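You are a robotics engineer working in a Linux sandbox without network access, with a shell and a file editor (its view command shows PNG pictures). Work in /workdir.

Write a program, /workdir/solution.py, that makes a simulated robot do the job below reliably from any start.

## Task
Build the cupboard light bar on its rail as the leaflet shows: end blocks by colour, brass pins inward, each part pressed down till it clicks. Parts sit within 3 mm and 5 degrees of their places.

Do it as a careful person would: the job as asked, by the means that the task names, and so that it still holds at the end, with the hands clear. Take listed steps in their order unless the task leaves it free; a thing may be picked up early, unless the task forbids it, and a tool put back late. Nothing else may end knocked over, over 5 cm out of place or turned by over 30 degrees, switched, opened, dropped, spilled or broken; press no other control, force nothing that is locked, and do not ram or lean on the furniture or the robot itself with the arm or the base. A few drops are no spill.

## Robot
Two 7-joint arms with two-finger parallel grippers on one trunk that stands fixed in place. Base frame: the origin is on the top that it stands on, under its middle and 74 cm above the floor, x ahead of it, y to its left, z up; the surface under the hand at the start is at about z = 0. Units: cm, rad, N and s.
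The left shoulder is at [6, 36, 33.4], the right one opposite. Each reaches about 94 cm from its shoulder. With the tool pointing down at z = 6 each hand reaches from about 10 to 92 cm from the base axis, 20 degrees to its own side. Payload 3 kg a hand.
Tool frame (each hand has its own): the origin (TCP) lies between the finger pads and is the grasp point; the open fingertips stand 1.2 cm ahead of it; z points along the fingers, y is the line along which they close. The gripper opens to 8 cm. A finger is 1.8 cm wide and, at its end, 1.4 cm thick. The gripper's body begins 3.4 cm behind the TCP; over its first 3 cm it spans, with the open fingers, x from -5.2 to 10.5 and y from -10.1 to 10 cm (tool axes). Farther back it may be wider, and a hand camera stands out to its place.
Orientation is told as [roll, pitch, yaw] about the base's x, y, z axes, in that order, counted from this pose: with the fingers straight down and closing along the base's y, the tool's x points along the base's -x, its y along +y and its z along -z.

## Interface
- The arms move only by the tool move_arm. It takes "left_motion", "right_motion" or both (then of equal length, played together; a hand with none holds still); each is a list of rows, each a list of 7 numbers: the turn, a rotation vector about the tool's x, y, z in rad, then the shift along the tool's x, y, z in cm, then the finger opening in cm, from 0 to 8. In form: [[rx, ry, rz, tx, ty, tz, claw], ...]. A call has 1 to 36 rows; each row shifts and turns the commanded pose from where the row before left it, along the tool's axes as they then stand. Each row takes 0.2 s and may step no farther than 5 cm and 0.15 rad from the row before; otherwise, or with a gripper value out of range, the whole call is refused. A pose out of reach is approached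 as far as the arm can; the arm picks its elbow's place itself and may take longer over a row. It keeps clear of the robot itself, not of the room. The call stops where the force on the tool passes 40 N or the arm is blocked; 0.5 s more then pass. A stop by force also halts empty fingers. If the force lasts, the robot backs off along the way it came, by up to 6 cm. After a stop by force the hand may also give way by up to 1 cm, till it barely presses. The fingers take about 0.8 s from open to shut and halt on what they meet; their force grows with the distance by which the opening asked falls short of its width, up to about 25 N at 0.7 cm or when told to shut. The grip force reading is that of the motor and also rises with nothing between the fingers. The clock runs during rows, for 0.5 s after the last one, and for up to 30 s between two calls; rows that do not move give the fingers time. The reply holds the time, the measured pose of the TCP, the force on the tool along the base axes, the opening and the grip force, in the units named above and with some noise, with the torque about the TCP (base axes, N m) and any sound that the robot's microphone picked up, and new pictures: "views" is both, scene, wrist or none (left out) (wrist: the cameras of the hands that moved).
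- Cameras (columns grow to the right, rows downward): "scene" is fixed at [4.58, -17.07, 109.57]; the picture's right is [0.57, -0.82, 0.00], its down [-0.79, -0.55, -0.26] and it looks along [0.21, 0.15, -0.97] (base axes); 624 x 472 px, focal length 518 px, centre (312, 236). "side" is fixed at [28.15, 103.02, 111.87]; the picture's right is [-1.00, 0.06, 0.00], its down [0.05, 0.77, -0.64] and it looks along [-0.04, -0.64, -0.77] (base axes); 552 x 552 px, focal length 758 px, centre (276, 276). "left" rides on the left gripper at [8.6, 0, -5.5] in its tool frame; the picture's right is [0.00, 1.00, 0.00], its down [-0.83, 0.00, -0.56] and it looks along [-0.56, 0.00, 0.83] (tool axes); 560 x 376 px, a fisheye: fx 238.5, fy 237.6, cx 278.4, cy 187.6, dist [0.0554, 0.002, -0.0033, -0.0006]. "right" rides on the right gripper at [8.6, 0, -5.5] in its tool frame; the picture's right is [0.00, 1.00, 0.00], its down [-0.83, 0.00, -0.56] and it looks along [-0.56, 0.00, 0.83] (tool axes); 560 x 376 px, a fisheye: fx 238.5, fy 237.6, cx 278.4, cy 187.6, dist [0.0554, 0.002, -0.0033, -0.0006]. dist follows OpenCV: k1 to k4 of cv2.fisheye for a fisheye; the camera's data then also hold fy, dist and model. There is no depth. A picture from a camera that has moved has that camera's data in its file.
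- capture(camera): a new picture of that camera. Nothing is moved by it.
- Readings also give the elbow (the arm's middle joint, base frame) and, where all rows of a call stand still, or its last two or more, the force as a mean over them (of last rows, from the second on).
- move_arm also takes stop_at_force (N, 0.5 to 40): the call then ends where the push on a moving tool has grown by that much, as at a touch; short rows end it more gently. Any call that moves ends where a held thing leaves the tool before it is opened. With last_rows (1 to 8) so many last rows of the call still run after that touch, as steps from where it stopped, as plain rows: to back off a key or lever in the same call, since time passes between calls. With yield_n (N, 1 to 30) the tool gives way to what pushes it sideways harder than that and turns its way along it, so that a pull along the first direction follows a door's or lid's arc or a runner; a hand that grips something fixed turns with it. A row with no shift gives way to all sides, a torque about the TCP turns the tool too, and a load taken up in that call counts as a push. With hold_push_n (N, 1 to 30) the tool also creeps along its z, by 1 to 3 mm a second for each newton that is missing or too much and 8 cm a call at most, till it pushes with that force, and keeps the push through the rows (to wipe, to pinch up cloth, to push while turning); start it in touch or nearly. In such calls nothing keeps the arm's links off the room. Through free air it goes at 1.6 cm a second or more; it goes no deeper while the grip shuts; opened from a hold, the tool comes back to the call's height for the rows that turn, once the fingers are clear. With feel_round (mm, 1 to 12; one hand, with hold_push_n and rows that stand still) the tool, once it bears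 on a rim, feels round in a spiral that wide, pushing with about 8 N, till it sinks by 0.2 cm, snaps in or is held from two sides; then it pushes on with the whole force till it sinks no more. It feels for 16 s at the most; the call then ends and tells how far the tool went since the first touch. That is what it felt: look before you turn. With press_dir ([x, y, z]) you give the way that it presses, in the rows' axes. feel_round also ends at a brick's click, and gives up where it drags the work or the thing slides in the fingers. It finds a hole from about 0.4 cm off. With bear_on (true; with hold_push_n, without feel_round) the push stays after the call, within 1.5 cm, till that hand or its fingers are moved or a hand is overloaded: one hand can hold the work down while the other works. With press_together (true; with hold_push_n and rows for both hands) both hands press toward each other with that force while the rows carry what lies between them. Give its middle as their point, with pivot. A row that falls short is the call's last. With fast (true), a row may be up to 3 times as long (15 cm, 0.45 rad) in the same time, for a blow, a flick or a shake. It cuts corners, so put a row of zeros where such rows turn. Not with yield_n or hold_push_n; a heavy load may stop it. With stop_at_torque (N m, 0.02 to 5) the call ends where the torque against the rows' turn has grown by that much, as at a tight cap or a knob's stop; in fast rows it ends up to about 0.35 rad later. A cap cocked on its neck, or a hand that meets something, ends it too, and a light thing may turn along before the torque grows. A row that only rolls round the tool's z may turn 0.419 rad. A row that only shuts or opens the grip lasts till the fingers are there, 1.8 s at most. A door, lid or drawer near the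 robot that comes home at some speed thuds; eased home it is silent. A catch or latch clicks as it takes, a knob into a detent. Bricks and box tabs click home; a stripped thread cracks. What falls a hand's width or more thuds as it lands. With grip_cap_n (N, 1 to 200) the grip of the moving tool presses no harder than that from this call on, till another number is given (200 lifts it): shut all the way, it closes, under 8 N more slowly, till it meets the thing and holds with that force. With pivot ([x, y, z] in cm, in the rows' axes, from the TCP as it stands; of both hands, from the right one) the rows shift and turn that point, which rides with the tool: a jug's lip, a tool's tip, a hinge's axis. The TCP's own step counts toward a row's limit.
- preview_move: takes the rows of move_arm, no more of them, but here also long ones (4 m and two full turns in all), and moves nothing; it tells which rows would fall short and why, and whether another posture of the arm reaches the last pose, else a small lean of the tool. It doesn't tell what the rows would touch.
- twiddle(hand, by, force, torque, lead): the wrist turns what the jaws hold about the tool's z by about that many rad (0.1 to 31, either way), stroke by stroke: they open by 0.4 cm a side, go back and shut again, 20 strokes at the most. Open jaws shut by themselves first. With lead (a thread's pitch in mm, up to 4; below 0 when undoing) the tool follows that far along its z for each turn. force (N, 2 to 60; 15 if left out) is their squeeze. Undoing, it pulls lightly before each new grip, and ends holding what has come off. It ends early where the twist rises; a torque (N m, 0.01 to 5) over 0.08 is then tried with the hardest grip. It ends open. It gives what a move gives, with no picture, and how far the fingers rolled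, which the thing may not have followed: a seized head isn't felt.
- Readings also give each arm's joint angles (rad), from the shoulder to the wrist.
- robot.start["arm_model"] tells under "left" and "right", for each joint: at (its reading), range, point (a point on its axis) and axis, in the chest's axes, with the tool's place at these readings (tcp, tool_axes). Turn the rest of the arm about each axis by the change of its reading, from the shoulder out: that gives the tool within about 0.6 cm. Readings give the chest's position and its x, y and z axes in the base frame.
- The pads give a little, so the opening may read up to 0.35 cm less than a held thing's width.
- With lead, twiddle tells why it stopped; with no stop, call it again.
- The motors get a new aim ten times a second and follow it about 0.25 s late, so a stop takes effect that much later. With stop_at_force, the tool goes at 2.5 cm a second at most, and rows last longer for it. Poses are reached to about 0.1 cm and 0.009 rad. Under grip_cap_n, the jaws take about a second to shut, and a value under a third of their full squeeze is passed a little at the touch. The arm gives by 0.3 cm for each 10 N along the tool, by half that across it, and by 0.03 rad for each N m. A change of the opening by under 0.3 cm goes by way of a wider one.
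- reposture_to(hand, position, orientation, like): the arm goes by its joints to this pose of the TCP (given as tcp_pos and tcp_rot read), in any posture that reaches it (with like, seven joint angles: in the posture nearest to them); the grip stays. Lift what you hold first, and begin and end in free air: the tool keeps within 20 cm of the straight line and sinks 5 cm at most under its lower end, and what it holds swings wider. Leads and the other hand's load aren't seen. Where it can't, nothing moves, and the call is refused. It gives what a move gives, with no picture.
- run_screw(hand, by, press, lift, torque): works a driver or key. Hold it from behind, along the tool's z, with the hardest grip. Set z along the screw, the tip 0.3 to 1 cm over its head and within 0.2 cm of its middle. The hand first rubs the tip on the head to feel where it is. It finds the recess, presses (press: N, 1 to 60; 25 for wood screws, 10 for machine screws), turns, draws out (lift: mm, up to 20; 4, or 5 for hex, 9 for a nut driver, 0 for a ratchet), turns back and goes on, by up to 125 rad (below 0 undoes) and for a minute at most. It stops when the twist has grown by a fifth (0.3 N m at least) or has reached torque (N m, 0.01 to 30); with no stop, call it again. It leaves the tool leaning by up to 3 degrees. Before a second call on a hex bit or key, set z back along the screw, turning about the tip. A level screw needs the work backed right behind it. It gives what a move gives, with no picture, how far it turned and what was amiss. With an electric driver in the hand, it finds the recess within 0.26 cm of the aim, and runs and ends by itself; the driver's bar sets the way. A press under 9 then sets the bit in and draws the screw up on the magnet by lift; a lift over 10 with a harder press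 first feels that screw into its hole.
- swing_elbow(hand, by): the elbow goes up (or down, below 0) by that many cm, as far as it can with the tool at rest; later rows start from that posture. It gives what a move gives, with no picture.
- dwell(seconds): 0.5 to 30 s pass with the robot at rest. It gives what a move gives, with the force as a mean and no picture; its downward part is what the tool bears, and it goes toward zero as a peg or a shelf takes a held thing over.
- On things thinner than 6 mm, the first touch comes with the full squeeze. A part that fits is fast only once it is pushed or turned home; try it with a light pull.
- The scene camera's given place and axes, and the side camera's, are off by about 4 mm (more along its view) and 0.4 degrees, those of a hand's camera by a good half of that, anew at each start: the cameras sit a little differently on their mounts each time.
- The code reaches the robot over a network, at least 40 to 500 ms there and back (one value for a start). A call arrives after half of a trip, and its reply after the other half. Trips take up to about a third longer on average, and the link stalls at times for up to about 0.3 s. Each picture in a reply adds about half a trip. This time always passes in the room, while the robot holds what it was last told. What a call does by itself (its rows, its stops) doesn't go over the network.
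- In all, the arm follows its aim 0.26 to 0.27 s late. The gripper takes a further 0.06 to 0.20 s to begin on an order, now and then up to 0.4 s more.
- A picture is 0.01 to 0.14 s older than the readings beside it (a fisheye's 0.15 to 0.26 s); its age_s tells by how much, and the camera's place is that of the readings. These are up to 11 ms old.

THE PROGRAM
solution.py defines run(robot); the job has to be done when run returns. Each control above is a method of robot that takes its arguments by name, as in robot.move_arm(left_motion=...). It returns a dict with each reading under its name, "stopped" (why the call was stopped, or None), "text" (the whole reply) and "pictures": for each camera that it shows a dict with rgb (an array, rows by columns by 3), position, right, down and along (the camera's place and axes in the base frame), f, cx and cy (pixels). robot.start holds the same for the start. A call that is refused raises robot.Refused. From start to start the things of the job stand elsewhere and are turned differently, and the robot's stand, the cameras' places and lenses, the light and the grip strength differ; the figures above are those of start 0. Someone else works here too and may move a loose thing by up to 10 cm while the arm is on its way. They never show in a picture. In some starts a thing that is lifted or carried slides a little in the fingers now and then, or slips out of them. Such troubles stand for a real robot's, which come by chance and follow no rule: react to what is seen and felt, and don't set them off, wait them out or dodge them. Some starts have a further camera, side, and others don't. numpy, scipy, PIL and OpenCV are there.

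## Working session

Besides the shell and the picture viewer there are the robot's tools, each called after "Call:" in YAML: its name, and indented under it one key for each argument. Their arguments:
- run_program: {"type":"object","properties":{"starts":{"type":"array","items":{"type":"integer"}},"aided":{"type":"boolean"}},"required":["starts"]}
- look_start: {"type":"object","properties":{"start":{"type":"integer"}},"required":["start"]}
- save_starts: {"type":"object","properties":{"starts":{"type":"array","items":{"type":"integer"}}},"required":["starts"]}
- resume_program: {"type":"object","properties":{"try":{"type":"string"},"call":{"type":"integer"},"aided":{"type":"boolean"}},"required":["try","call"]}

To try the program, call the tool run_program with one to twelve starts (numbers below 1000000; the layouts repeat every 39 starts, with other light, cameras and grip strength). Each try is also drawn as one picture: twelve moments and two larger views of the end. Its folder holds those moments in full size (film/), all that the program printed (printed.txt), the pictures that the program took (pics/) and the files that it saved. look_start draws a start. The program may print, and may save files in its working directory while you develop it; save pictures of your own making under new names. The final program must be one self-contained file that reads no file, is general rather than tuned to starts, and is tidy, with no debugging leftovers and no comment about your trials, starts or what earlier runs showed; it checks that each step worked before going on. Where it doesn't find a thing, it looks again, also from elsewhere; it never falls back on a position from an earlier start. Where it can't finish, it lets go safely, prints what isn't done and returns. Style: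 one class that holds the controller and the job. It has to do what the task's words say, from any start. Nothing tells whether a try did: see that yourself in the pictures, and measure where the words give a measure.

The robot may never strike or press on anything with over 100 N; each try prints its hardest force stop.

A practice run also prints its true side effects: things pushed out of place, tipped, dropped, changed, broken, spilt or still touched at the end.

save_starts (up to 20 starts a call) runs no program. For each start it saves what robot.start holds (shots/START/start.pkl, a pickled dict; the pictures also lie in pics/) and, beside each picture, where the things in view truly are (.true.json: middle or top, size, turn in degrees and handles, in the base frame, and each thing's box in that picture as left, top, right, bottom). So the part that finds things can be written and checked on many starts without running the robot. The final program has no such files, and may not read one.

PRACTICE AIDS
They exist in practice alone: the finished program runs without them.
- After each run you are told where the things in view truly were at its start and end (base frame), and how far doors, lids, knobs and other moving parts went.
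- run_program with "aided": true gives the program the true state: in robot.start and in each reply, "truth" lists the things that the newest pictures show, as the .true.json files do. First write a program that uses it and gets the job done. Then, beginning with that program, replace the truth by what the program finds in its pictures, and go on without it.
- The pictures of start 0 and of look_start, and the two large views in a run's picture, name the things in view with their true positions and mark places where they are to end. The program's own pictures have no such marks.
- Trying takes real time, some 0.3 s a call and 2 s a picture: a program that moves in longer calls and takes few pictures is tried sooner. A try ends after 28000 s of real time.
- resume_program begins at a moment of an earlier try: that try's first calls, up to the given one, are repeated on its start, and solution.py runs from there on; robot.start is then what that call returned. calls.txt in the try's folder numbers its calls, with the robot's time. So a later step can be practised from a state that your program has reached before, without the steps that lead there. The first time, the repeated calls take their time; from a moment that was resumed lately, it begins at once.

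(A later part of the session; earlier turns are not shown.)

```bash
cd /workdir/dev; cat plan.py
```

```text
from sight import *
#--
GRIP_DEPTH = {'cover': 1.3, 'rail': 1.0}
PLAY = 0.9
CARRY_HEIGHT = 4.1
LOOK_HEIGHT = 5.5
PITCHES = (0, 0.25, -0.2, 0.5, 0.7, -0.38, 0.85, 0.93, 1.0, -0.55, -0.68)
# Leaning farther than this, a fingertip bears on its smooth edge and drags poorly.
SKID_PITCH = 0.9
ROLLS = (0, 0.15, -0.15, 0.3, -0.3, 0.45, -0.45, 0.62, -0.62)
# The price of a part's coming to rest on its +x, +y, +z, -x, -y or -z face.
RESTING = (14, 12, 26, 14, 12, 0)
LONGEST_SLIDE = 14
MOUNTING, LAYING, SLIDING = range(3)


def shortfall(gap, least, wanted):
    """The price of a clearance: nothing from the wanted one up, endless below the least."""
    return np.where(gap < least, np.inf, 6 * (np.maximum(0, wanted - gap) / (wanted - least)) ** 2)


def leaning(pitch, roll, yaw):
    """A tool that points down but for these turns; the pitch is about the line along which the fingers close."""
    return pose(roll=roll, yaw=yaw) @ pose(pitch=pitch) @ DOWN


def lean_of(tool):
    return Rotation.from_matrix((tool @ DOWN)[:3, :3]).as_euler('yxz')


def fingertips(tools, openings):
    """The outer corners of the fingertips."""
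    corners = np.array(list(product((-0.9, 0.9), (-1, 1), (1.2,))))
    return apply(tools, corners + np.multiply.outer(np.asarray(openings) / 2 + 0.4, corners * (0, 1, 0)))


class Plan(Sight):
    def __init__(self, robot):
        super().__init__(robot)
        self.shunned = []
        self.snags = []

    def corners(self, kind):
        return np.array([corner for box in self.shapes[kind][1] for corner in product(*np.transpose(box))])

    def pinches(self, thing, awkward):
        """Ways to take a thing as it lies: the tool's poses, the openings to come with, the least widths and the prices."""
        half, axes = np.multiply(SIZE[thing.kind], (1, 1, 0.5)), thing.pose[:3, :3].T
        corners, ways = apply(thing.pose, self.corners(thing.kind)), []
        free = awkward and thing is not self.rail
        flip, slide, pitch, roll = np.array(list(product(
            (0, np.pi), (0, 1, -1, 2, -2)[:5 if awkward else 3], PITCHES[:9 if free else 4], ROLLS[:(3 if lies_flat(thing) else 7) if free else 1]))).T
        for across in range(3) if free else (1,):
            if half[across] < 3.6 and abs(axes[across, 2]) < 0.87:
                along, up = sorted(np.delete(range(3), across), key=lambda axis: abs(axes[axis, 2]))
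                yaw = np.arctan2(-axes[across, 0], axes[across, 1]) + flip
                tools = leaning(pitch, roll, yaw)
                closing = tools[:, :3, 1]
                low, high = (closing @ corners.T).min(1), (closing @ corners.T).max(1)
                opening = high - low + 2 * BEVEL + PLAY
                spot = middle(thing) + np.outer(slide * min(0.3 * half[along], 5), axes[along])
                edge = spot[:, 2] + half[up] * abs(axes[up, 2]) - half[across] * abs(axes[across, 2])
                tips = edge - GRIP_DEPTH.get(thing.kind, 0.8) - abs(roll) * (opening + 1.4)
                spot[:, 2] = np.maximum(tips, 0.2) - fingertips(tools, opening)[..., 2].min(1)
                aside = ((low + high) / 2 - (spot * closing).sum(1)) / np.cos(roll) ** 2
                tools[:, :3, 3] = spot + aside[:, None] * closing * (1, 1, 0)
                askew = np.arccos(np.minimum(abs(closing @ axes[across]), 1))
                price = 1.2 * abs(slide) + 7 * abs(pitch) + 15 * abs(roll) + 15 * askew + 2 * (across == 0)
                width = np.full(len(tools), 2 * (half[across] if lies_flat(thing) else half.min()))
                ways.append([column[opening <= 8] for column in (tools, opening, width, price)])
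        return [np.concatenate(column) for column in zip(*ways)]

    def pokes(self, thing):
        """Like pinches, for setting the closed fingertips on top of a thing."""
        length, width, height = SIZE[thing.kind]
        for turns, rolls in ((24, ROLLS[:1]), (60, ROLLS[:7])):
            yaw, along, across, pitch, roll = np.array(list(product(
                np.arange(turns) * 2 * np.pi / turns, (0, 1, -1), (0, 1, -1)[:3 if lies_flat(thing) else 1], PITCHES, rolls))).T
            tools = leaning(pitch, roll, heading(thing.pose) + yaw)
            tips = np.einsum('nij,nj->ni', tools[:, :3, :3], np.c_[-0.9 * np.sign(pitch), -1.3 * np.sign(roll), 0 * yaw + 1.2])
            spots = apply(thing.pose, np.c_[along * length / 2, across * (width - 0.48 * height), 0 * yaw + height / 2])
            tools[:, :3, 3] = spots + (0, 0, abs(thing.pose[2, 1:3]) @ (width, height / 2)) - tips
            clear = np.isfinite(np.concatenate([self.stance_cost(batch, 0, self.things(thing)) for batch in np.array_split(tools, len(rolls))]))
            if (clear & (pitch < SKID_PITCH)).sum() > 40:
                break
        price = 3 * abs(along) + 3 * abs(across) + 6 * abs(pitch) + 12 * np.sqrt(abs(roll)) + 18 * (pitch > SKID_PITCH)
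        return [column[clear] for column in (tools, 0 * yaw, 0 * yaw, price)]

    def landings(self, kind, grips, openings):
        """For each grip, the part's best pose above a spot of the table at which to let go, so that it gets
        onto its foot or nearer to that, and the price."""
        pitch, roll = np.array(list(product(PITCHES[:9], ROLLS))).T
        tools = leaning(pitch, roll, 0)
        frames = tools @ np.linalg.inv(grips)[:, None]
        length, width, height = SIZE[kind]
        weight = height * (0.65 if kind == 'cover' else 0.5)
        toward = np.maximum(0, np.dstack([-frames[..., 2, :3], frames[..., 2, :3]]) / (length, width, height - weight, length, width, weight)) ** 6
        centres, radii = self.hand_balls(tools, 0)
        hand = np.minimum((centres[:, 8:, 2] - radii[8:]).min(1) - 0.8, fingertips(tools, openings[:, None])[..., 2].min(-1) - 0.15)
        part = apply(frames, self.corners(kind))[..., 2].min(-1) - BEVEL
        price = toward @ RESTING / toward.sum(-1) + 10 * np.arccos(np.clip(frames[..., 2, 2], -1, 1)) + 8 * np.maximum(0, part - hand)
        price += 5 * abs(roll) + 4 * abs(pitch)
        best = np.arange(len(grips)), price.argmin(1)
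        frames = pose(z=-np.minimum(part, hand)[best], yaw=-heading(frames[best])) @ frames[best]
        frames[:, :2, 3] = -frames[:, :2, 2] * height / 2
        return frames, price[best] - price.min()

    def stance_cost(self, tools, openings, things):
        """The price of the room that the hand has in these poses, among these things and all that stands about."""
        centres, radii = self.hand_balls(tools, openings)
        room, body = self.hand_gaps(tools, openings)
        gap = np.full(room.shape, 9.)
        for thing in things:
            near = self.box_gap(thing, tools[..., :3, 3]) < 15
            gap[near] = np.minimum(gap[near], (self.box_gap(thing, centres[near]) - radii - 0.4 * (np.arange(len(radii)) >= 8)).min(-1))
        table = (centres[..., 8:, 2] - radii[8:]).min(-1)
        return shortfall(room, 0.3, 3) + shortfall(body, 0.1, 2) + shortfall(gap, -0.1, 0.6) + shortfall(table, 0.4, 1.5)

    def posture_cost(self, hand, q):
        room, body = self.gaps(hand, q, 4, with_hand=False)
        return self.strain(hand, q) + shortfall(room, 0.2, 2) + shortfall(body, -0.3, 1.5)

    def reach_cost(self, hand, tools):
        q, good = self.postures(hand, tools)
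        cost = np.where(good, self.posture_cost(hand, q), np.inf).reshape(len(tools), -1).min(1)
        return cost + np.maximum(0, -tools[:, 1, 3] * SIDE[hand] - 8) / 20

    def blind_cost(self, tools):
        """Along a bare stretch of the rail the camera finds nothing to measure from."""
        marks = np.array([-23, 23] + [part.place[0, 3] for part in self.seated])
        camera = (np.linalg.inv(self.rail.pose) @ tools @ np.r_[CAMERA, 1])[..., 0]
        return 5.0 * (abs(camera[..., None] - marks).min(-1) > 5)

    def pairings(self, hand, thing, goals, prices, purpose):
        """Grips and goals for a thing, priced by the two ends of the way alone."""
        poked = purpose == SLIDING and thing is not self.rail
        picks, openings, widths, cost = self.pokes(thing) if poked else self.pinches(thing, purpose != MOUNTING)
        grips = np.linalg.inv(thing.pose) @ picks
        tilts, price = self.landings(thing.kind, grips, openings) if purpose == LAYING else (np.tile(np.eye(4), (len(grips), 1, 1)), 0)
        cost = cost + price + self.stance_cost(picks, openings, self.things(thing))
        cost += sum(6 * (np.linalg.norm(picks - pick, axis=(1, 2)) < 2) for other, pick in self.shunned if other == hand)
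        cost += sum(5 * (cdist(fingertips(picks, openings).reshape(-1, 3), snag).reshape(len(picks), -1).min(1) < 1.5) for snag in self.snags)
        chosen = varied(cost, picks, 200, 0.3)
        cost[chosen] += self.reach_cost(hand, picks[chosen]) if len(chosen) else 0
        around = [other for other in (self.loose if purpose == MOUNTING else self.things()) if other is not thing]
        for index in chosen[varied(cost[chosen], picks[chosen], 14, 1.5)]:
            drops = goals @ tilts[index] @ grips[index]
            total = cost[index] + prices + np.linalg.norm((drops - picks[index])[:, :2, 3], axis=-1) / 30 + 0.7 * (hand != self.busy)
            total += self.stance_cost(drops, openings[index], around) + (self.blind_cost(drops) if purpose == MOUNTING else 0)
            for goal in cheapest(total, 6):
                yield SimpleNamespace(cost=total[goal], purpose=purpose, hand=hand, thing=thing, pick=picks[index], drop=drops[goal],
                                      held=np.linalg.inv(grips[index]), opening=openings[index], width=widths[index])

    def routes(self, plan):
        """The plan with its best way from the pick to the drop, once for either sense of the turn."""
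        along = np.linspace(0, 1, 28)
        start, goal = plan.pick @ plan.held, plan.drop @ plan.held
        line = start[:3, 3] + along[:, None] * (goal - start)[:3, 3]
        slid = plan.purpose == SLIDING
        bulge, delay, extra = np.array([(0, 0, 0.)] if slid else list(product((0, 3, -3, 7, -7, 13), (0, 0.25), (0, 7)))).T[..., None]
        swell = np.minimum(1, 5 * np.minimum(along, 1 - along))
        turn = wrap(lean_of(plan.drop) - lean_of(plan.pick))
        for change in (turn, turn - (0, 0, 2 * np.pi * np.sign(turn[2]))):
            if abs(change[2]) > (1 if slid else 5):
                continue
            frames = leaning(*np.moveaxis(lean_of(plan.pick) + ramp(along, delay, 1 - delay)[..., None] * change, -1, 0)) @ plan.held
            frames[..., :3, 3] = 0
            lowest = apply(frames, outline(plan.thing.kind))[..., 2].min(-1)
            frames = pose(line[:, 0] + bulge * swell, line[:, 1], line[:, 2] if slid else CARRY_HEIGHT - lowest + extra * swell) @ frames
            tools = frames @ np.linalg.inv(plan.held)
            room, body = (gap.min(-1) for gap in self.hand_gaps(tools, plan.opening))
            if not slid:
                room = np.minimum(room, self.room_gap(apply(frames, outline(plan.thing.kind))).min((1, 2)))
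            over_rail = (abs(apply(np.linalg.inv(self.rail.pose), frames[..., :3, 3])[..., 1]) < 4).mean(1) * np.linalg.norm(line[-1] - line[0])
            cost = shortfall(room, 0.3, 2.5) + shortfall(body, 0.1, 1.5) + (abs(bulge) / 10 + extra / 2 + delay / 2)[:, 0] + over_rail / 10
            if slid:
                cost += self.stance_cost(tools[0, ::3], plan.opening, self.things(plan.thing)).max() / 2
            if np.isfinite(cost.min()):
                yield SimpleNamespace(**{**vars(plan), 'route': tools[cost.argmin()], 'cost': plan.cost + cost.min() + abs(change[2]) / 3})

    def with_postures(self, hand, plans):
        """Completes plans by the posture in which the arm best follows their way; drops those that it can't follow."""
        paths = np.array([[*raised(plan.pick, np.linspace(LOOK_HEIGHT, 0, 4)), *plan.route, plan.drop] for plan in plans])
        starts, costs = [], []
        for sense in (1, -1):
            q, good = self.postures(hand, paths[:, ::sense][:, 0])
            start, cost = np.zeros_like(q), np.full(len(q), np.inf)
            if good.any():
                track, followed = self.follow(hand, q[good], np.repeat(paths[:, ::sense], len(POSTURES), 0)[good])
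                start[good], cost[good] = track[:, ::sense][:, 0], np.where(followed, self.posture_cost(hand, track).max(1), np.inf)
            starts.append(start.reshape(len(plans), -1, 7))
            costs.append(cost.reshape(len(plans), -1))
        for plan, start, cost in zip(plans, np.hstack(starts), np.hstack(costs)):
            if np.isfinite(cost.min()):
                plan.posture, plan.cost = start[cost.argmin()], plan.cost + cost.min() - plan.reach
                yield plan

    def plans(self, purpose, offers):
        """Plans that take a thing to a goal, the cheapest first; each offer has a thing, its goals and their prices."""
        queue, ready = [], []
        for hand in HANDS:
            pairings = sorted((plan for offer in offers for plan in self.pairings(hand, *offer, purpose)), key=lambda plan: plan.cost)[:120]
            for plan, reach in zip(pairings, self.reach_cost(hand, np.array([plan.drop for plan in pairings])) if pairings else ()):
                plan.reach, plan.cost = reach / 2, plan.cost + reach
                queue += [plan] * bool(np.isfinite(reach))
        queue = sorted(queue, key=lambda plan: plan.cost)[:96]
        while queue:
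            batch, queue = [routed for plan in queue[:12] for routed in self.routes(plan)], queue[12:]
            for hand in {plan.hand for plan in batch}:
                ready += self.with_postures(hand, [plan for plan in batch if plan.hand == hand])
            ready.sort(key=lambda plan: plan.cost)
            while ready and (not queue or ready[0].cost < queue[0].cost + 3):
                yield ready.pop(0)

    def free_places(self, kind):
        places = [pose(u, 0, z, yaw=yaw) for u, z, yaw in PLACES[kind]]
        return [place for place in places if not any(part.kind == kind and abs(part.place[0, 3] - place[0, 3]) < 1 for part in self.seated)]

    def nearest_place(self, kind, frame):
        """The free place, in the rail's frame, that is nearest to a part in this pose."""
        places = [place @ pose(yaw=flip) for place in self.free_places(kind) for flip in (0, np.pi)[:1 if 'block' in kind else 2]]
        return min(places, key=lambda place: np.linalg.norm(self.rail.pose @ place - frame))

    def leeway(self, place):
        """The way along the rail (1, -1 or 0) in which a part that comes down between the lamps has no neighbour."""
        apart = np.array([place[0, 3] - part.place[0, 3] for part in self.seated if part.kind == 'lamp'])
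        return np.sign(apart[(abs(apart) > 6) & (abs(apart) < 11)]).sum()

    def best_places(self, part):
        """The free places in which this part has least often failed to click, either way round where that is allowed."""
        places = self.free_places(part.kind)
        tries = [part.refusals.count(round(place[0, 3])) for place in places]
        return np.array([place @ pose(yaw=flip) for place, count in zip(places, tries) if count == min(tries)
                         for flip in (0, np.pi)[:1 if 'block' in part.kind else 2]])

    def mounting_plans(self, parts):
        offers = []
        for part in parts:
            places = self.best_places(part)
            offers.append((part, self.rail.pose @ places, np.array([2.0 * (part.kind == 'lamp' and not self.leeway(place)) for place in places])))
        return self.plans(MOUNTING, offers)

    def onward(self, plan):
        """The plan that takes a held part on to the next place worth trying; None if this arm can't."""
        hand, options = plan.hand, []
        for drop in self.rail.pose @ self.best_places(plan.thing) @ np.linalg.inv(plan.held):
            cost = self.stance_cost(drop[None], plan.opening, [other for other in self.loose if other is not plan.thing])[0]
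            for option in self.routes(SimpleNamespace(**{**vars(plan), 'pick': self.aim[hand], 'drop': drop, 'cost': cost})):
                track, followed = self.follow(hand, self.joints(hand)[None], np.array([*option.route, drop]))
                option.cost += self.posture_cost(hand, track).max() if followed[0] else np.inf
                options.append(option)
        best = min(options, key=lambda option: option.cost, default=None)
        return best if best and best.cost < 14 and self.can_follow(hand, [*best.route, best.drop]) else None

    def crowding(self, frames):
        """The price of lying near the arms' bases, where the elbows are cramped."""
        return sum(np.maximum(0, 32 - np.linalg.norm(frames[:, :2, 3] - arm.points[0, :2], axis=1)) / 3 for arm in self.arms.values())

    def laying_plans(self, parts, rail):
        """Plans that lay a part on a free spot of the table, clear of the rail also in this pose, where it is easy to take."""
        kind = parts[0].kind
        x, y, yaw = np.meshgrid(np.arange(14, self.wall - 15, 2.), self.rail.pose[1, 3] + np.arange(-36, 37, 2.), np.arange(8) * np.pi / 4)
        spots = pose(x.ravel(), y.ravel(), yaw=yaw.ravel())
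        rims = apply(spots, outline(kind) * (1, 1, 0) + (0, 0, 0.6))
        gaps = np.min([self.box_gap(thing, rims) for thing in self.things() + [rail]] + [self.room_gap(rims) - 1], (0, 2))
        spots, gaps = spots[gaps > 2.3], gaps[gaps > 2.3]
        prices = np.minimum(self.stance_cost(spots[:, None] @ pose(z=2, yaw=np.array([0, np.pi])) @ DOWN, 5, self.things()), 8).sum(1)
        targets = np.array([(rail.pose @ place)[:2, 3] for place in self.free_places(kind)])
        prices += self.crowding(spots) + np.linalg.norm(spots[:, None, :2, 3] - targets, axis=-1).min(1) / 10
        prices += 0 if lies_flat(parts[0]) else 2 * np.maximum(0, 5 - gaps)
        best = cheapest(prices, 120)
        return self.plans(LAYING, [(part, spots[best], prices[best]) for part in parts])

    def tolls(self, part, shifts):
        """The price, for each cm, of sliding a part through these shifts from where it lies; it may push loose parts along."""
        rims = apply(shifts @ part.pose, outline(part.kind))
        firm = np.min([self.box_gap(self.rail, rims), self.room_gap(rims), self.body_gap(rims)], (0, -1))
        loose = np.min([self.box_gap(other, rims) for other in self.loose if other is not part] + [self.body_gap(rims)], (0, -1))
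        free = firm > min(firm[len(firm) // 2, len(firm) // 2], 0.5) - 0.05
        return np.where(free, 0.15 + ramp(loose, 0.8, 0), 1e3)

    def taking_cost(self, part, shifts, tolls):
        """The price of taking a part after it has been slid by these shifts."""
        picks, openings, _, price = self.pinches(part, not lies_flat(part))
        easy = cheapest(price, 30)
        tools = shifts[:, None] @ picks[easy]
        cost = np.vstack([price[easy] - price.min() + self.stance_cost(batch, openings[easy], self.things(part)) for batch in np.array_split(tools, 8)])
        tools, cost = tools[np.arange(len(tools)), cost.argmin(1)], cost.min(1)
        chosen = cheapest(cost + tolls, 150)
        reach = np.full(len(cost), np.inf)
        reach[chosen] = np.min([self.reach_cost(hand, tools[chosen]) for hand in HANDS], 0) if len(chosen) else 0
        return np.minimum(cost + reach, 30) / 2 + self.crowding(shifts @ part.pose) / 2

    def sliding_plans(self, parts):
        """Plans that slide a part under the closed fingertips along the best way to where it can be taken."""
        cells = np.indices((2 * LONGEST_SLIDE + 1,) * 2) - LONGEST_SLIDE
        shifts, far, offers = pose(*cells), np.hypot(*cells), []
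        lines = np.linspace(0, cells, 2 * LONGEST_SLIDE, axis=1).round().astype(int) + LONGEST_SLIDE
        for part in parts:
            tolls = self.tolls(part, shifts)
            ahead, straight = np.full(tolls.shape, np.inf), tolls[tuple(lines)].mean(0) * far
            ahead[tolls < 9] = self.taking_cost(part, shifts[tolls < 9], far[tolls < 9] / 2)
            later = ahead + 4
            for _ in range(2 * LONGEST_SLIDE):
                later = np.minimum(later, ndimage.minimum_filter(later, 3) + 1.5 * tolls)
            goals = shifts @ part.pose
            cost = np.minimum(ahead, later) + straight + sum(15 * (np.linalg.norm((goals - old)[..., :2, 3], axis=-1) < 2) for old in part.detours)
            chosen = (straight < 20) & (far > 1.2) & ((cells.sum(0) % 2 == 0) | (far < 3))
            if chosen.any():
                offers.append((part, goals[chosen], cost[chosen] + (9 if lies_flat(part) else 34)))
        return self.plans(SLIDING, offers)

    def rail_cost(self, frames):
        """For poses of the rail, the price of the room that the hand has at the tightest of the places still free."""
        grips = pose(z=2, yaw=np.array([0, np.pi])) @ DOWN
        places = np.array([place for kind in PLACES for place in self.free_places(kind)])
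        room, body = self.hand_gaps(frames[:, None, None] @ places[:, None] @ grips, 4)
        tight = (np.maximum(0, 2 - room) + np.maximum(0, 2 - body)).min(2).max(1)
        rims = apply(frames, outline('rail'))
        return tight + 3 * np.maximum(0, 1.5 - np.minimum(self.room_gap(rims), self.body_gap(rims)).min(1))

    def better_rail_pose(self):
        """Where to draw the rail to if it lies too near the robot or the clutter for the hand; None if it lies well."""
        now = self.rail_cost(self.rail.pose[None])[0]
        if now < 1.2:
            return None
        shifts = np.array([shift for shift in product(np.arange(-4.4, 4.5, 0.8), np.arange(-3, 3.1, 1.5), np.arange(-0.3, 0.31, 0.05)) if np.hypot(*shift[:2]) < 4.5])
        frames = pose(*(self.rail.pose[:2, 3] + shifts[:, :2]).T, yaw=heading(self.rail.pose) + shifts[:, 2])
        cost = self.rail_cost(frames) + np.hypot(*shifts[:, :2].T) / 15 + abs(shifts[:, 2])
        return frames[cost.argmin()] if cost.min() < now - 0.4 else None
```

```bash
cd /workdir/dev; cat job.py
```

```text
from plan import *
#--
# How far above its seat a part first meets what it goes into or over.
ENTRY = {'lamp': 0.6, 'power block': 0.6, 'sensor block': 0.6, 'link': 0.8, 'cover': 1.4}
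RAIL_KNOWN = (0.3, 0.3, 1e-3, 1e-4, 1e-4, 0.02)
TUMBLED = (0.3, 0.3, 0.3, 0.02, 0.02, 0.02)
HELD_FIRMLY = (0.3, 0.1, 0.005, 0.002, 0.002, 0.006)
HELD_ANYHOW = (0.6, 0.1, 0.4, 0.004, 0.2, 0.006)
SUNK = 0.25
SEATED_WITHIN = 0.45
PRESS_FORCE = 12
AWKWARD = 12
MOST_DETOURS = 10
MOST_STEPS = 80
MOST_SETBACKS = 24
MOST_REPEATS = 7


class Job(Plan):
    def __init__(self, robot):
        super().__init__(robot)
        self.lost = []
        self.views = []
        self.extra_views = []
        self.inspected = []
        self.stale = True
        self.rail_goal = None
        self.carried = None
        self.faults = []

    def gaze(self, vantages):
        """Pictures from those of these vantages to which there is a way."""
        views = []
        for hand, q in sorted(filter(None, vantages), key=lambda vantage: vantage[0] != (self.busy or 'left')):
            if self.travel(hand, q, 8):
                views.append(self.look(hand))
        return views

    def survey(self):
        """Finds the rail, the loose parts and all that stands in the way."""
        for hand in HANDS:
            self.park(hand)
        views = [self.look(camera) for camera in ('scene',) + HANDS]
        self.find_wall(views)
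        rail = self.find_rail(views)
        for x in (15, 35):
            if rail is None:
                views += self.gaze(self.overview(x, y, 42, 0) for y in (65, 35, 5, -25))
                rail = self.find_rail(views)
        require(rail, 'the rail is not in sight')
        first = self.rail is None
        x, y = rail.pose[:2, 3] + (0 if first else self.random.uniform(-3, 3, 2))
        rows = ((-10, 0, (36, 12, -12, -34)), (6, -np.pi / 2, (40, 14)), (6, np.pi / 2, (-14, -38)), (24, np.pi, (34, 0, -32)))
        views += self.gaze(self.overview(x + dx, y + dy, CLUTTER_HEIGHT + 7, facing) for dx, facing, column in rows for dy in column)
        rail, doubt = (rail, 1) if first else (self.find_rail(views) or rail, 0.1)
        self.fit([rail], views, (1.0, 0.6, 0.3), calibrate=('scene',), doubt=doubt)
        moved = first or abs(apply(rail.pose, outline('rail')) - apply(self.rail.pose, outline('rail'))).max() > 2
        self.rail = rail
        self.find_wall(views)
        self.take_stock(self.find_parts(views, (0, y - 55), (self.wall, y + 55), doubt), views)
        if moved:
            self.rail_goal = self.better_rail_pose()
        self.stale = False
        debug(self, 'survey', views)

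    def take_stock(self, found, views):
        """Tells which of the parts found are those known before, seeks the others from near by, and maps the room."""
        known = [part for part in self.loose if lies_flat(part) and part.doubts < 2]
        self.lost += [part for part in self.loose if not lies_flat(part) or part.doubts >= 2]
        self.loose = []
        pairs = sorted((np.linalg.norm(middle(old) - middle(new)), i, j) for i, old in enumerate(known) for j, new in enumerate(found) if old.kind == new.kind)
        known, found = dict(enumerate(known)), dict(enumerate(found))
        for distance, i, j in pairs:
            if distance < 12 and i in known and j in found:
                self.loose.append(known.pop(i))
                self.loose[-1].pose = found.pop(j).pose
        sought, self.lost, close = self.lost + list(known.values()), [], []
        if sought:
            self.map_room(views + self.extra_views, self.loose)
            close = [view for part in sought for view in self.seek(part, views, found.values())]
        for part in found.values():
            wanted = len(self.free_places(part.kind)) - sum(other.kind == part.kind for other in self.loose)
            if wanted > 0 and all(self.box_gap(other, middle(part)) > 0.1 for other in self.loose):
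                vars(part).update(refusals=[], detours=[], doubts=0)
                self.loose.append(part)
        self.lost = [part for part in self.lost if sum(other.kind == part.kind for other in self.loose) < len(self.free_places(part.kind))]
        self.views = thinned(views + close)
        self.map_room(self.views + self.extra_views, self.loose)

    def look_round(self, spots):
        """What was not seen counts as solid, so more views round a cramped spot may show more room; tells whether it took any."""
        for x, y in spots:
            if self.room_gap(np.array([(x, y, 9.)]))[0] < 12 and all(np.hypot(x - a, y - b) > 8 for a, b in self.inspected):
                self.inspected.append((x, y))
                self.extra_views += thinned(self.gaze(self.overview(x - 11 * np.cos(facing), y - 11 * np.sin(facing), CLUTTER_HEIGHT + 6, facing)
                                                      for facing in np.arange(6) * np.pi / 3))
                self.map_room(self.views + self.extra_views, self.loose)
                debug(self, 'round', x, y)
                return True
        return False

    def seek(self, part, views, unclaimed):
        """Looks from four sides for a part that may lie anyhow near where it last was; returns the pictures taken."""
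        spots = [middle(other) for other in unclaimed if other.kind == part.kind and np.linalg.norm(middle(other) - middle(part)) < 12]
        spots, taken = np.vstack(spots[:1] + [self.colour_boxes(part.kind, views, middle(part), 14)[:, :3, 3]]), []
        for spot in [spots[0], *spots[np.linalg.norm(spots - spots[0], axis=1) > 4][:1]]:
            close = self.gaze(self.close_up(spot, facing) for facing in (np.arange(4) + self.random.uniform(-0.3, 0.3)) * np.pi / 2)
            taken += close
            found = self.find_tumbled(part.kind, close, spot) if close else None
            if found is not None:
                part.pose, part.doubts = found, 0
                place = self.nearest_place(part.kind, found)
                self.loose.append(part)
                if self.clicks > len(self.seated) and abs(self.rail.pose @ place - found).max() < 0.3:
                    self.count_seated(part, place)
                return taken
        self.lost.append(part)
        return taken

    def lose(self, part):
        """Notes that a part has to be sought near its last pose."""
        self.loose = [other for other in self.loose if other is not part]
        self.lost += [part] * (part is not self.rail)
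        self.stale = True

    def count_seated(self, part, place):
        part.place, part.pose = place, self.rail.pose @ place
        self.loose = [other for other in self.loose if other is not part]
        self.seated.append(part)

    def approach(self, plans):
        """Takes a hand over a thing, by the first of these plans that the arm can follow; returns that plan, if any."""
        tried = []
        for plan in islice(plans, 120):
            if len(tried) < 12 and not any(other.hand == plan.hand and abs(other.posture - plan.posture).max() < near for other, near in tried):
                debug(self, 'plan', plan)
                arrived = self.travel(plan.hand, plan.posture, plan.opening)
                if arrived and self.can_follow(plan.hand, [plan.pick, *plan.route, plan.drop]):
                    return plan
                debug(self, 'plan fails')
                self.shunned.append((plan.hand, plan.pick))
                tried.append((plan, 0.05 if arrived else 0.25))

    def check_place(self, plan):
        """Looks at the thing under the hand, which must still be where it was, and corrects the pick."""
        thing, hand = plan.thing, plan.hand
        openings = np.array([0, 2, 3, 4.5])
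        room = self.hand_gaps(self.aim[hand], openings)[0]
        self.set_fingers(hand, plan.opening or openings[room >= min(room[0], 0.3)].max())
        view = self.look(hand)
        self.set_fingers(hand, plan.opening)
        seen = SimpleNamespace(kind=thing.kind, pose=thing.pose)
        self.fit([seen], [view], (0.6, 0.3, 0.15, 0.1), [RAIL_KNOWN if thing is self.rail else FLAT if lies_flat(thing) else TUMBLED])
        if lies_flat(thing):
            self.find_pin(seen, [view])
            self.find_foot(seen, [view])
        debug(self, 'pre', view, seen, thing.pose)
        change = seen.pose @ np.linalg.inv(thing.pose)
        still = np.linalg.norm(middle(seen) - middle(thing)) < 1 and abs(heading(change)) < 0.2 and change[2, 2] > 0
        require(still and seen.support > (0.55 if lies_flat(thing) else 0.45), f'the {thing.kind} is not where it was')
        thing.pose, plan.pick = seen.pose, flattened(change) @ plan.pick

    def take(self, plan):
        hand, pick = plan.hand, plan.pick
        require(self.move(hand, [backed(pick, 2.6)], step=1, rest=1), 'the hand did not get to the part')
        self.settle(hand, backed(pick, 2.2))
        if not self.move(hand, [backed(pick, 0.2)], step=0.35, stop_at_force=7):
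            self.snags.append(fingertips(pick, plan.opening))
            raise RuntimeError('the fingers met something')
        self.settle(hand, pick)
        plan.held = pose(*(np.linalg.inv(self.tool(hand)) @ pick)[:3, 3] * (1, 0, 1)) @ plan.held
        self.carried = plan
        self.set_fingers(hand, 0)
        self.check_grip(plan)

    def check_grip(self, plan):
        require(-0.45 < self.reply[plan.hand + '_opening'] - plan.width < plan.opening - plan.width - 0.6, f'the {plan.thing.kind} is not in the hand')

    def carry(self, plan, route):
        hand = plan.hand
        arrived = self.move(hand, route[:1], step=1.5)
        for stretch, rest in zip(np.array_split(route[1:], 2), (0, 2)):
            arrived = arrived and self.elbow_clear(hand, stretch) and self.move(hand, stretch, rest=rest)
        self.check_grip(plan)
        require(arrived, f'the {plan.thing.kind} did not get there')

    def release(self, hand):
        self.set_fingers(hand, self.reply[hand + '_opening'] + PLAY)
        self.carried = None
        clear = backed(self.aim[hand], 2.5)
        self.move(hand, [clear, raised(clear, LOOK_HEIGHT - 2.5)], step=1.5)

    def lay_down(self, plan, goal):
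        """Lowers a part till it touches and lets go; one that was not flat all the way has to be found again."""
        hand, part = plan.hand, plan.thing
        if self.move(hand, [raised(goal, 1.5)], step=1, stop_at_force=6):
            self.move(hand, [raised(goal, -0.5)], step=0.12, stop_at_force=3)
        flat, part.pose = lies_flat(part), self.tool(hand) @ plan.held
        if flat and lies_flat(part) and self.reply[hand + '_opening'] > 0.5:
            part.pose = flattened(part.pose)
        else:
            self.lose(part)
        self.release(hand)

    def lay(self, plan):
        self.take(plan)
        self.carry(plan, plan.route)
        self.lay_down(plan, plan.drop)

    def poke(self, plan, force):
        """Sets the closed fingertips on a thing, with this force."""
        require(self.move(plan.hand, [raised(plan.pick, 1.6)], step=1, rest=1), 'the hand did not get to the part')
        require(not self.move(plan.hand, [raised(plan.pick, -1)], step=0.15, stop_at_force=force), f'the {plan.thing.kind} was not felt')

    def slide(self, plan):
        """Drags a part under the fingertips, for no longer than they stay on top of it."""
        hand, part, shift = plan.hand, plan.thing, (plan.drop - plan.pick)[:3, 3]
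        self.stale = True
        self.poke(plan, 3)
        self.bear_down(hand, 5, rest=10, bear_on=True)
        height, strokes = self.aim[hand][2, 3], int(np.linalg.norm(shift) / 1.2) + 1
        for _ in range(strokes):
            self.bear_down(hand, 5, [pose(*shift / strokes) @ self.aim[hand]], step=0.3, bear_on=True)
            if self.reply['stopped'] or abs(self.aim[hand][2, 3] - height) > 0.2:
                break
            part.pose = pose(*shift / strokes) @ part.pose
        debug(self, f'slid {self.aim[hand][:3, 3] - plan.pick[:3, 3]} of {shift}')
        self.move(hand, [raised(self.aim[hand], LOOK_HEIGHT)], step=1.5)

    def drag_rail(self, plan):
        self.check_place(plan)
        self.take(plan)
        self.stale = True
        self.move(plan.hand, [plan.drop], step=0.3, stop_at_force=15)
        self.rail.pose = flattened(self.tool(plan.hand) @ plan.held)
        self.release(plan.hand)

    def measure(self, plan):
        """Finds the rail and the held part in one picture, so that the camera's own errors cancel.
        Returns the part's pose in the tool's frame; None if it can't be made out."""
        hand, part = plan.hand, SimpleNamespace(kind=plan.thing.kind)
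        view, tool, mount, rail = self.look(hand), self.tool(hand), self.mounts[hand], self.rail.pose
        fits = []
        for freedom, sunk, reach in ((HELD_FIRMLY, 0, 0.3), (HELD_ANYHOW, 0, 0.8), (HELD_ANYHOW, 0.35, 0.3), (HELD_ANYHOW, 0.7, 0.3)):
            part.pose = raised(tool @ plan.held, -sunk)
            self.fit([self.rail], [view], (0.8, 0.4), [RAIL_KNOWN])
            self.fit([self.rail, part], [view], (reach, reach * 0.6, 0.15, 0.1), [RAIL_KNOWN, freedom], (hand,), 0.3)
            slid = np.linalg.inv(tool @ plan.held) @ part.pose
            doubt = 0 if freedom is HELD_FIRMLY else 0.08 if slid[2, 3] < -SUNK else 0.2
            fits.append((part.support - doubt, self.rail.support, self.rail.pose, slid))
            self.mounts[hand], self.rail.pose = mount, rail
        support, rail_support, rail, slid = max(fits, key=lambda fit: fit[0])
        debug(self, 'measure', plan, view, fits, part)
        require(rail_support > 0.33, 'the rail is not where it was')
        self.rail.pose = rail
        if abs(slid[0, 3]) < 0.25:
            slid[0, 3] *= 0.6
        held = plan.held @ slid
        if slid[2, 3] < -SUNK:
            plan.held, plan.route = plan.held @ pose(z=slid[2, 3]), raised(plan.route, -slid[2, 3])
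        return held if support > 0.4 and abs(slid[2, 0]) < 0.25 else None

    def is_home(self, hand, seat):
        """One more snap than pops tells that the part is in; so does a snap with the part right down, when a neighbour popped."""
        return self.clicks > len(self.seated) or self.clicked and self.tool(hand)[2, 3] - seat[2, 3] < SEATED_WITHIN

    def press_home(self, plan, place):
        """Lines the part up by sight and presses it down; tells whether it clicked into its seat."""
        hand, kind, entry = plan.hand, plan.thing.kind, ENTRY[plan.thing.kind] + 0.2
        for attempt in range(3):
            self.clicked = False
            held = self.measure(plan)
            require(held is not None, f'the {kind} has shifted in the hand')
            aside = pose(0.15 * self.leeway(place) * (attempt == 0 and kind not in ('link', 'cover')))
            seat = self.rail.pose @ aside @ place @ np.linalg.inv(held)
            self.settle(hand, raised(seat, max(self.tool(hand)[2, 3] - seat[2, 3], entry)))
            if attempt == 0:
                free = self.move(hand, [raised(seat, entry)], step=0.3, stop_at_force=4)
                debug(self, 'lower', plan, seat, free)
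                self.move(hand, [] if free else [raised(self.aim[hand], 0.2)], rest=1)
                continue
            debug(self, 'before', plan, seat, None)
            self.move(hand, [raised(seat, -1.2)], step=0.1, stop_at_force=PRESS_FORCE)
            debug(self, 'press', plan, seat, 12)
            if not self.is_home(hand, seat) and kind != 'cover':
                self.bear_down(hand, 20, rest=3, feel_round=4)
                debug(self, 'press', plan, seat, 'feel')
            if self.is_home(hand, seat):
                return True
            self.check_grip(plan)
            pressed = self.aim[hand]
            for lift in (0.1, 0.3, entry):
                self.move(hand, [raised(pressed, lift)], step=0.3, rest=2)
                if self.clicks > len(self.seated):
                    self.move(hand, [pressed], step=0.1, stop_at_force=PRESS_FORCE)
                    return True
            if kind == 'cover' and pressed[2, 3] - seat[2, 3] < SEATED_WITHIN:
                break
        return False

    def mount(self, plan):
        """Brings a part to its place and presses it in. A cover that goes right down without a click is tried in the next place."""
        part, drop = plan.thing, plan.drop
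        self.take(plan)
        self.carry(plan, plan.route)
        for _ in self.free_places(part.kind):
            place = self.nearest_place(part.kind, drop @ plan.held)
            if self.press_home(plan, place):
                self.count_seated(part, place)
                self.release(plan.hand)
                debug(self, 'seated', plan)
                return self.secure(part)
            print(f'The {part.kind} did not click in at {place[0, 3]:.0f} cm along the rail.')
            part.refusals.append(round(place[0, 3]))
            onward = self.onward(plan) if part.kind == 'cover' else None
            if not onward:
                break
            plan.route, drop = np.concatenate([plan.route, onward.route]), onward.drop
            self.carry(plan, onward.route)
        require(part.kind == 'cover', f'the {part.kind} did not click in')
        self.let_go()

    def still_seated(self, part, hand):
        """Looks whether a part is on the rail; one that isn't has to be sought and mounted again."""
        view, self.seated = self.look(hand), [other for other in self.seated if other is not part]
        self.fit([self.rail], [view], (0.8, 0.4), [RAIL_KNOWN])
        part.pose = self.rail.pose @ part.place
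        self.fit([self.rail, part], [view], (0.3, 0.2, 0.15), [RAIL_KNOWN, TUMBLED])
        debug(self, 'sits', view, part)
        if part.support > 0.55 or part.kind == 'lamp' and len(self.seated) > 5:
            self.count_seated(part, part.place)
            return True
        self.lose(part)
        return False

    def secure(self, part):
        """If a joint was heard to come loose, presses the parts round this one down till it has clicked again."""
        for other in sorted(self.seated, key=lambda other: abs(other.place[0, 3] - part.place[0, 3]))[:7]:
            plan = self.clicks < len(self.seated) and self.approach(self.plans(SLIDING, [(other, (self.rail.pose @ other.place)[None], 0)]))
            if plan and self.still_seated(other, plan.hand):
                self.poke(plan, PRESS_FORCE)
                self.move(plan.hand, [raised(plan.pick, LOOK_HEIGHT)], step=1.5)
                self.still_seated(other, plan.hand)
        if self.clicks < len(self.seated):
            self.faults.append(f'a joint near a {part.kind} may be loose')
        self.clicks = len(self.seated)

    def carry_out(self, plans):
        plan = self.approach(plans)
        require(plan, 'there is no way to the next part')
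        self.shunned.append((plan.hand, plan.pick))
        if plan.thing is self.rail:
            self.drag_rail(plan)
        else:
            plan.thing.doubts += 1
            self.check_place(plan)
            if plan.purpose != MOUNTING:
                plan.thing.detours.append(plan.thing.pose)
            {MOUNTING: self.mount, LAYING: self.lay, SLIDING: self.slide}[plan.purpose](plan)
            plan.thing.doubts = 0
        self.shunned.pop()

    def room_plans(self):
        """Plans that clear the rail's way, or else draw it to where the hand can work on it."""
        goal = SimpleNamespace(kind='rail', pose=self.rail_goal)
        for part in self.loose:
            if self.box_gap(goal, apply(part.pose, outline(part.kind))).min() < 1.4 and len(part.detours) < 3:
                return self.laying_plans([part], goal)
        self.rail_goal = None
        return self.plans(SLIDING, [(self.rail, goal.pose[None], 0)])

    def detour_plans(self, parts):
        parts = [part for part in parts if len(part.detours) < MOST_DETOURS]
        return merge(*(self.laying_plans(parts, self.rail), self.sliding_plans(parts)) if parts else (), key=lambda plan: plan.cost)

    def part_plans(self, parts):
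        """Plans that mount one of these parts or, if that is awkward, first move it to a better spot."""
        plans = self.mounting_plans(parts)
        best = next(plans, None)
        if best and best.cost < AWKWARD:
            return chain([best], plans)
        if self.look_round([best.pick[:2, 3], best.drop[:2, 3]] if best else [part.pose[:2, 3] for part in parts]):
            return self.part_plans(parts)
        if best is None:
            return self.detour_plans(parts)
        return merge([best], plans, self.detour_plans([best.thing]) if len(best.thing.detours) < 2 else [], key=lambda plan: plan.cost)

    def next_step(self):
        """Sets right a part that has tumbled, makes room at the rail, or goes on with the leaflet's steps."""
        tumbled = sorted((part for part in self.loose if not lies_flat(part)), key=lambda part: -middle(part)[2])
        self.look_round(part.pose[:2, 3] for part in tumbled)
        for plans in chain((self.detour_plans([part]) for part in tumbled), (self.room_plans() for _ in range(self.rail_goal is not None))):
            best = next(plans, None)
            if best:
                return self.carry_out(chain([best], plans))
        self.rail_goal = None
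        kind = self.missing()[0]
        parts = [part for part in self.loose if part.kind == kind and lies_flat(part)]
        require(parts, f'no {kind} lies ready')
        self.carry_out(self.part_plans(parts))

    def let_go(self):
        """Puts what the hand holds back where it came from and gets the hand clear."""
        plan, hand = self.carried, self.busy
        if plan and plan.thing is self.rail:
            self.release(hand)
        elif plan and self.reply[hand + '_opening'] > 0.5:
            nearest = np.linalg.norm((plan.route - self.tool(hand))[:, :2], axis=(1, 2)).argmin()
            if self.move(hand, [raised(self.aim[hand], plan.route[nearest, 2, 3] - self.aim[hand][2, 3])], step=1):
                self.move(hand, plan.route[nearest::-1])
            if self.reply[hand + '_opening'] > 0.5:
                self.lay_down(plan, raised(self.aim[hand], plan.pick[2, 3] - self.aim[hand][2, 3]))
        if self.carried:
            plan.thing.pose, self.carried = self.tool(hand) @ plan.held, None
            self.lose(plan.thing)
        if hand and self.aim[hand][2, 3] < 7:
            self.move(hand, [raised(self.aim[hand], LOOK_HEIGHT)], step=1.5)

    def missing(self):
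        return [kind for kind in PLACES for _ in self.free_places(kind)]

    def run(self):
        setbacks, troubles = [], (RuntimeError, ValueError, self.robot.Refused)
        for _ in range(MOST_STEPS):
            if not self.missing() or len(setbacks) >= MOST_SETBACKS or setbacks and setbacks.count(setbacks[-1]) >= MOST_REPEATS:
                break
            try:
                if self.stale:
                    self.let_go()
                    self.survey()
                if self.missing():
                    self.next_step()
            except troubles as trouble:
                print(f'Setback: {trouble}.')
                debug(self, 'setback', trouble)
                setbacks.append((str(trouble), len(self.seated)))
                self.stale = True
        with suppress(*troubles):
            self.let_go()
        for hand in HANDS:
            with suppress(*troubles):
                self.park(hand)
        undone = [f'a {kind} is not mounted' for kind in self.missing()] + self.faults
        print('Not done: ' + '; '.join(undone) + '.' if undone else 'The light bar is built.')
```

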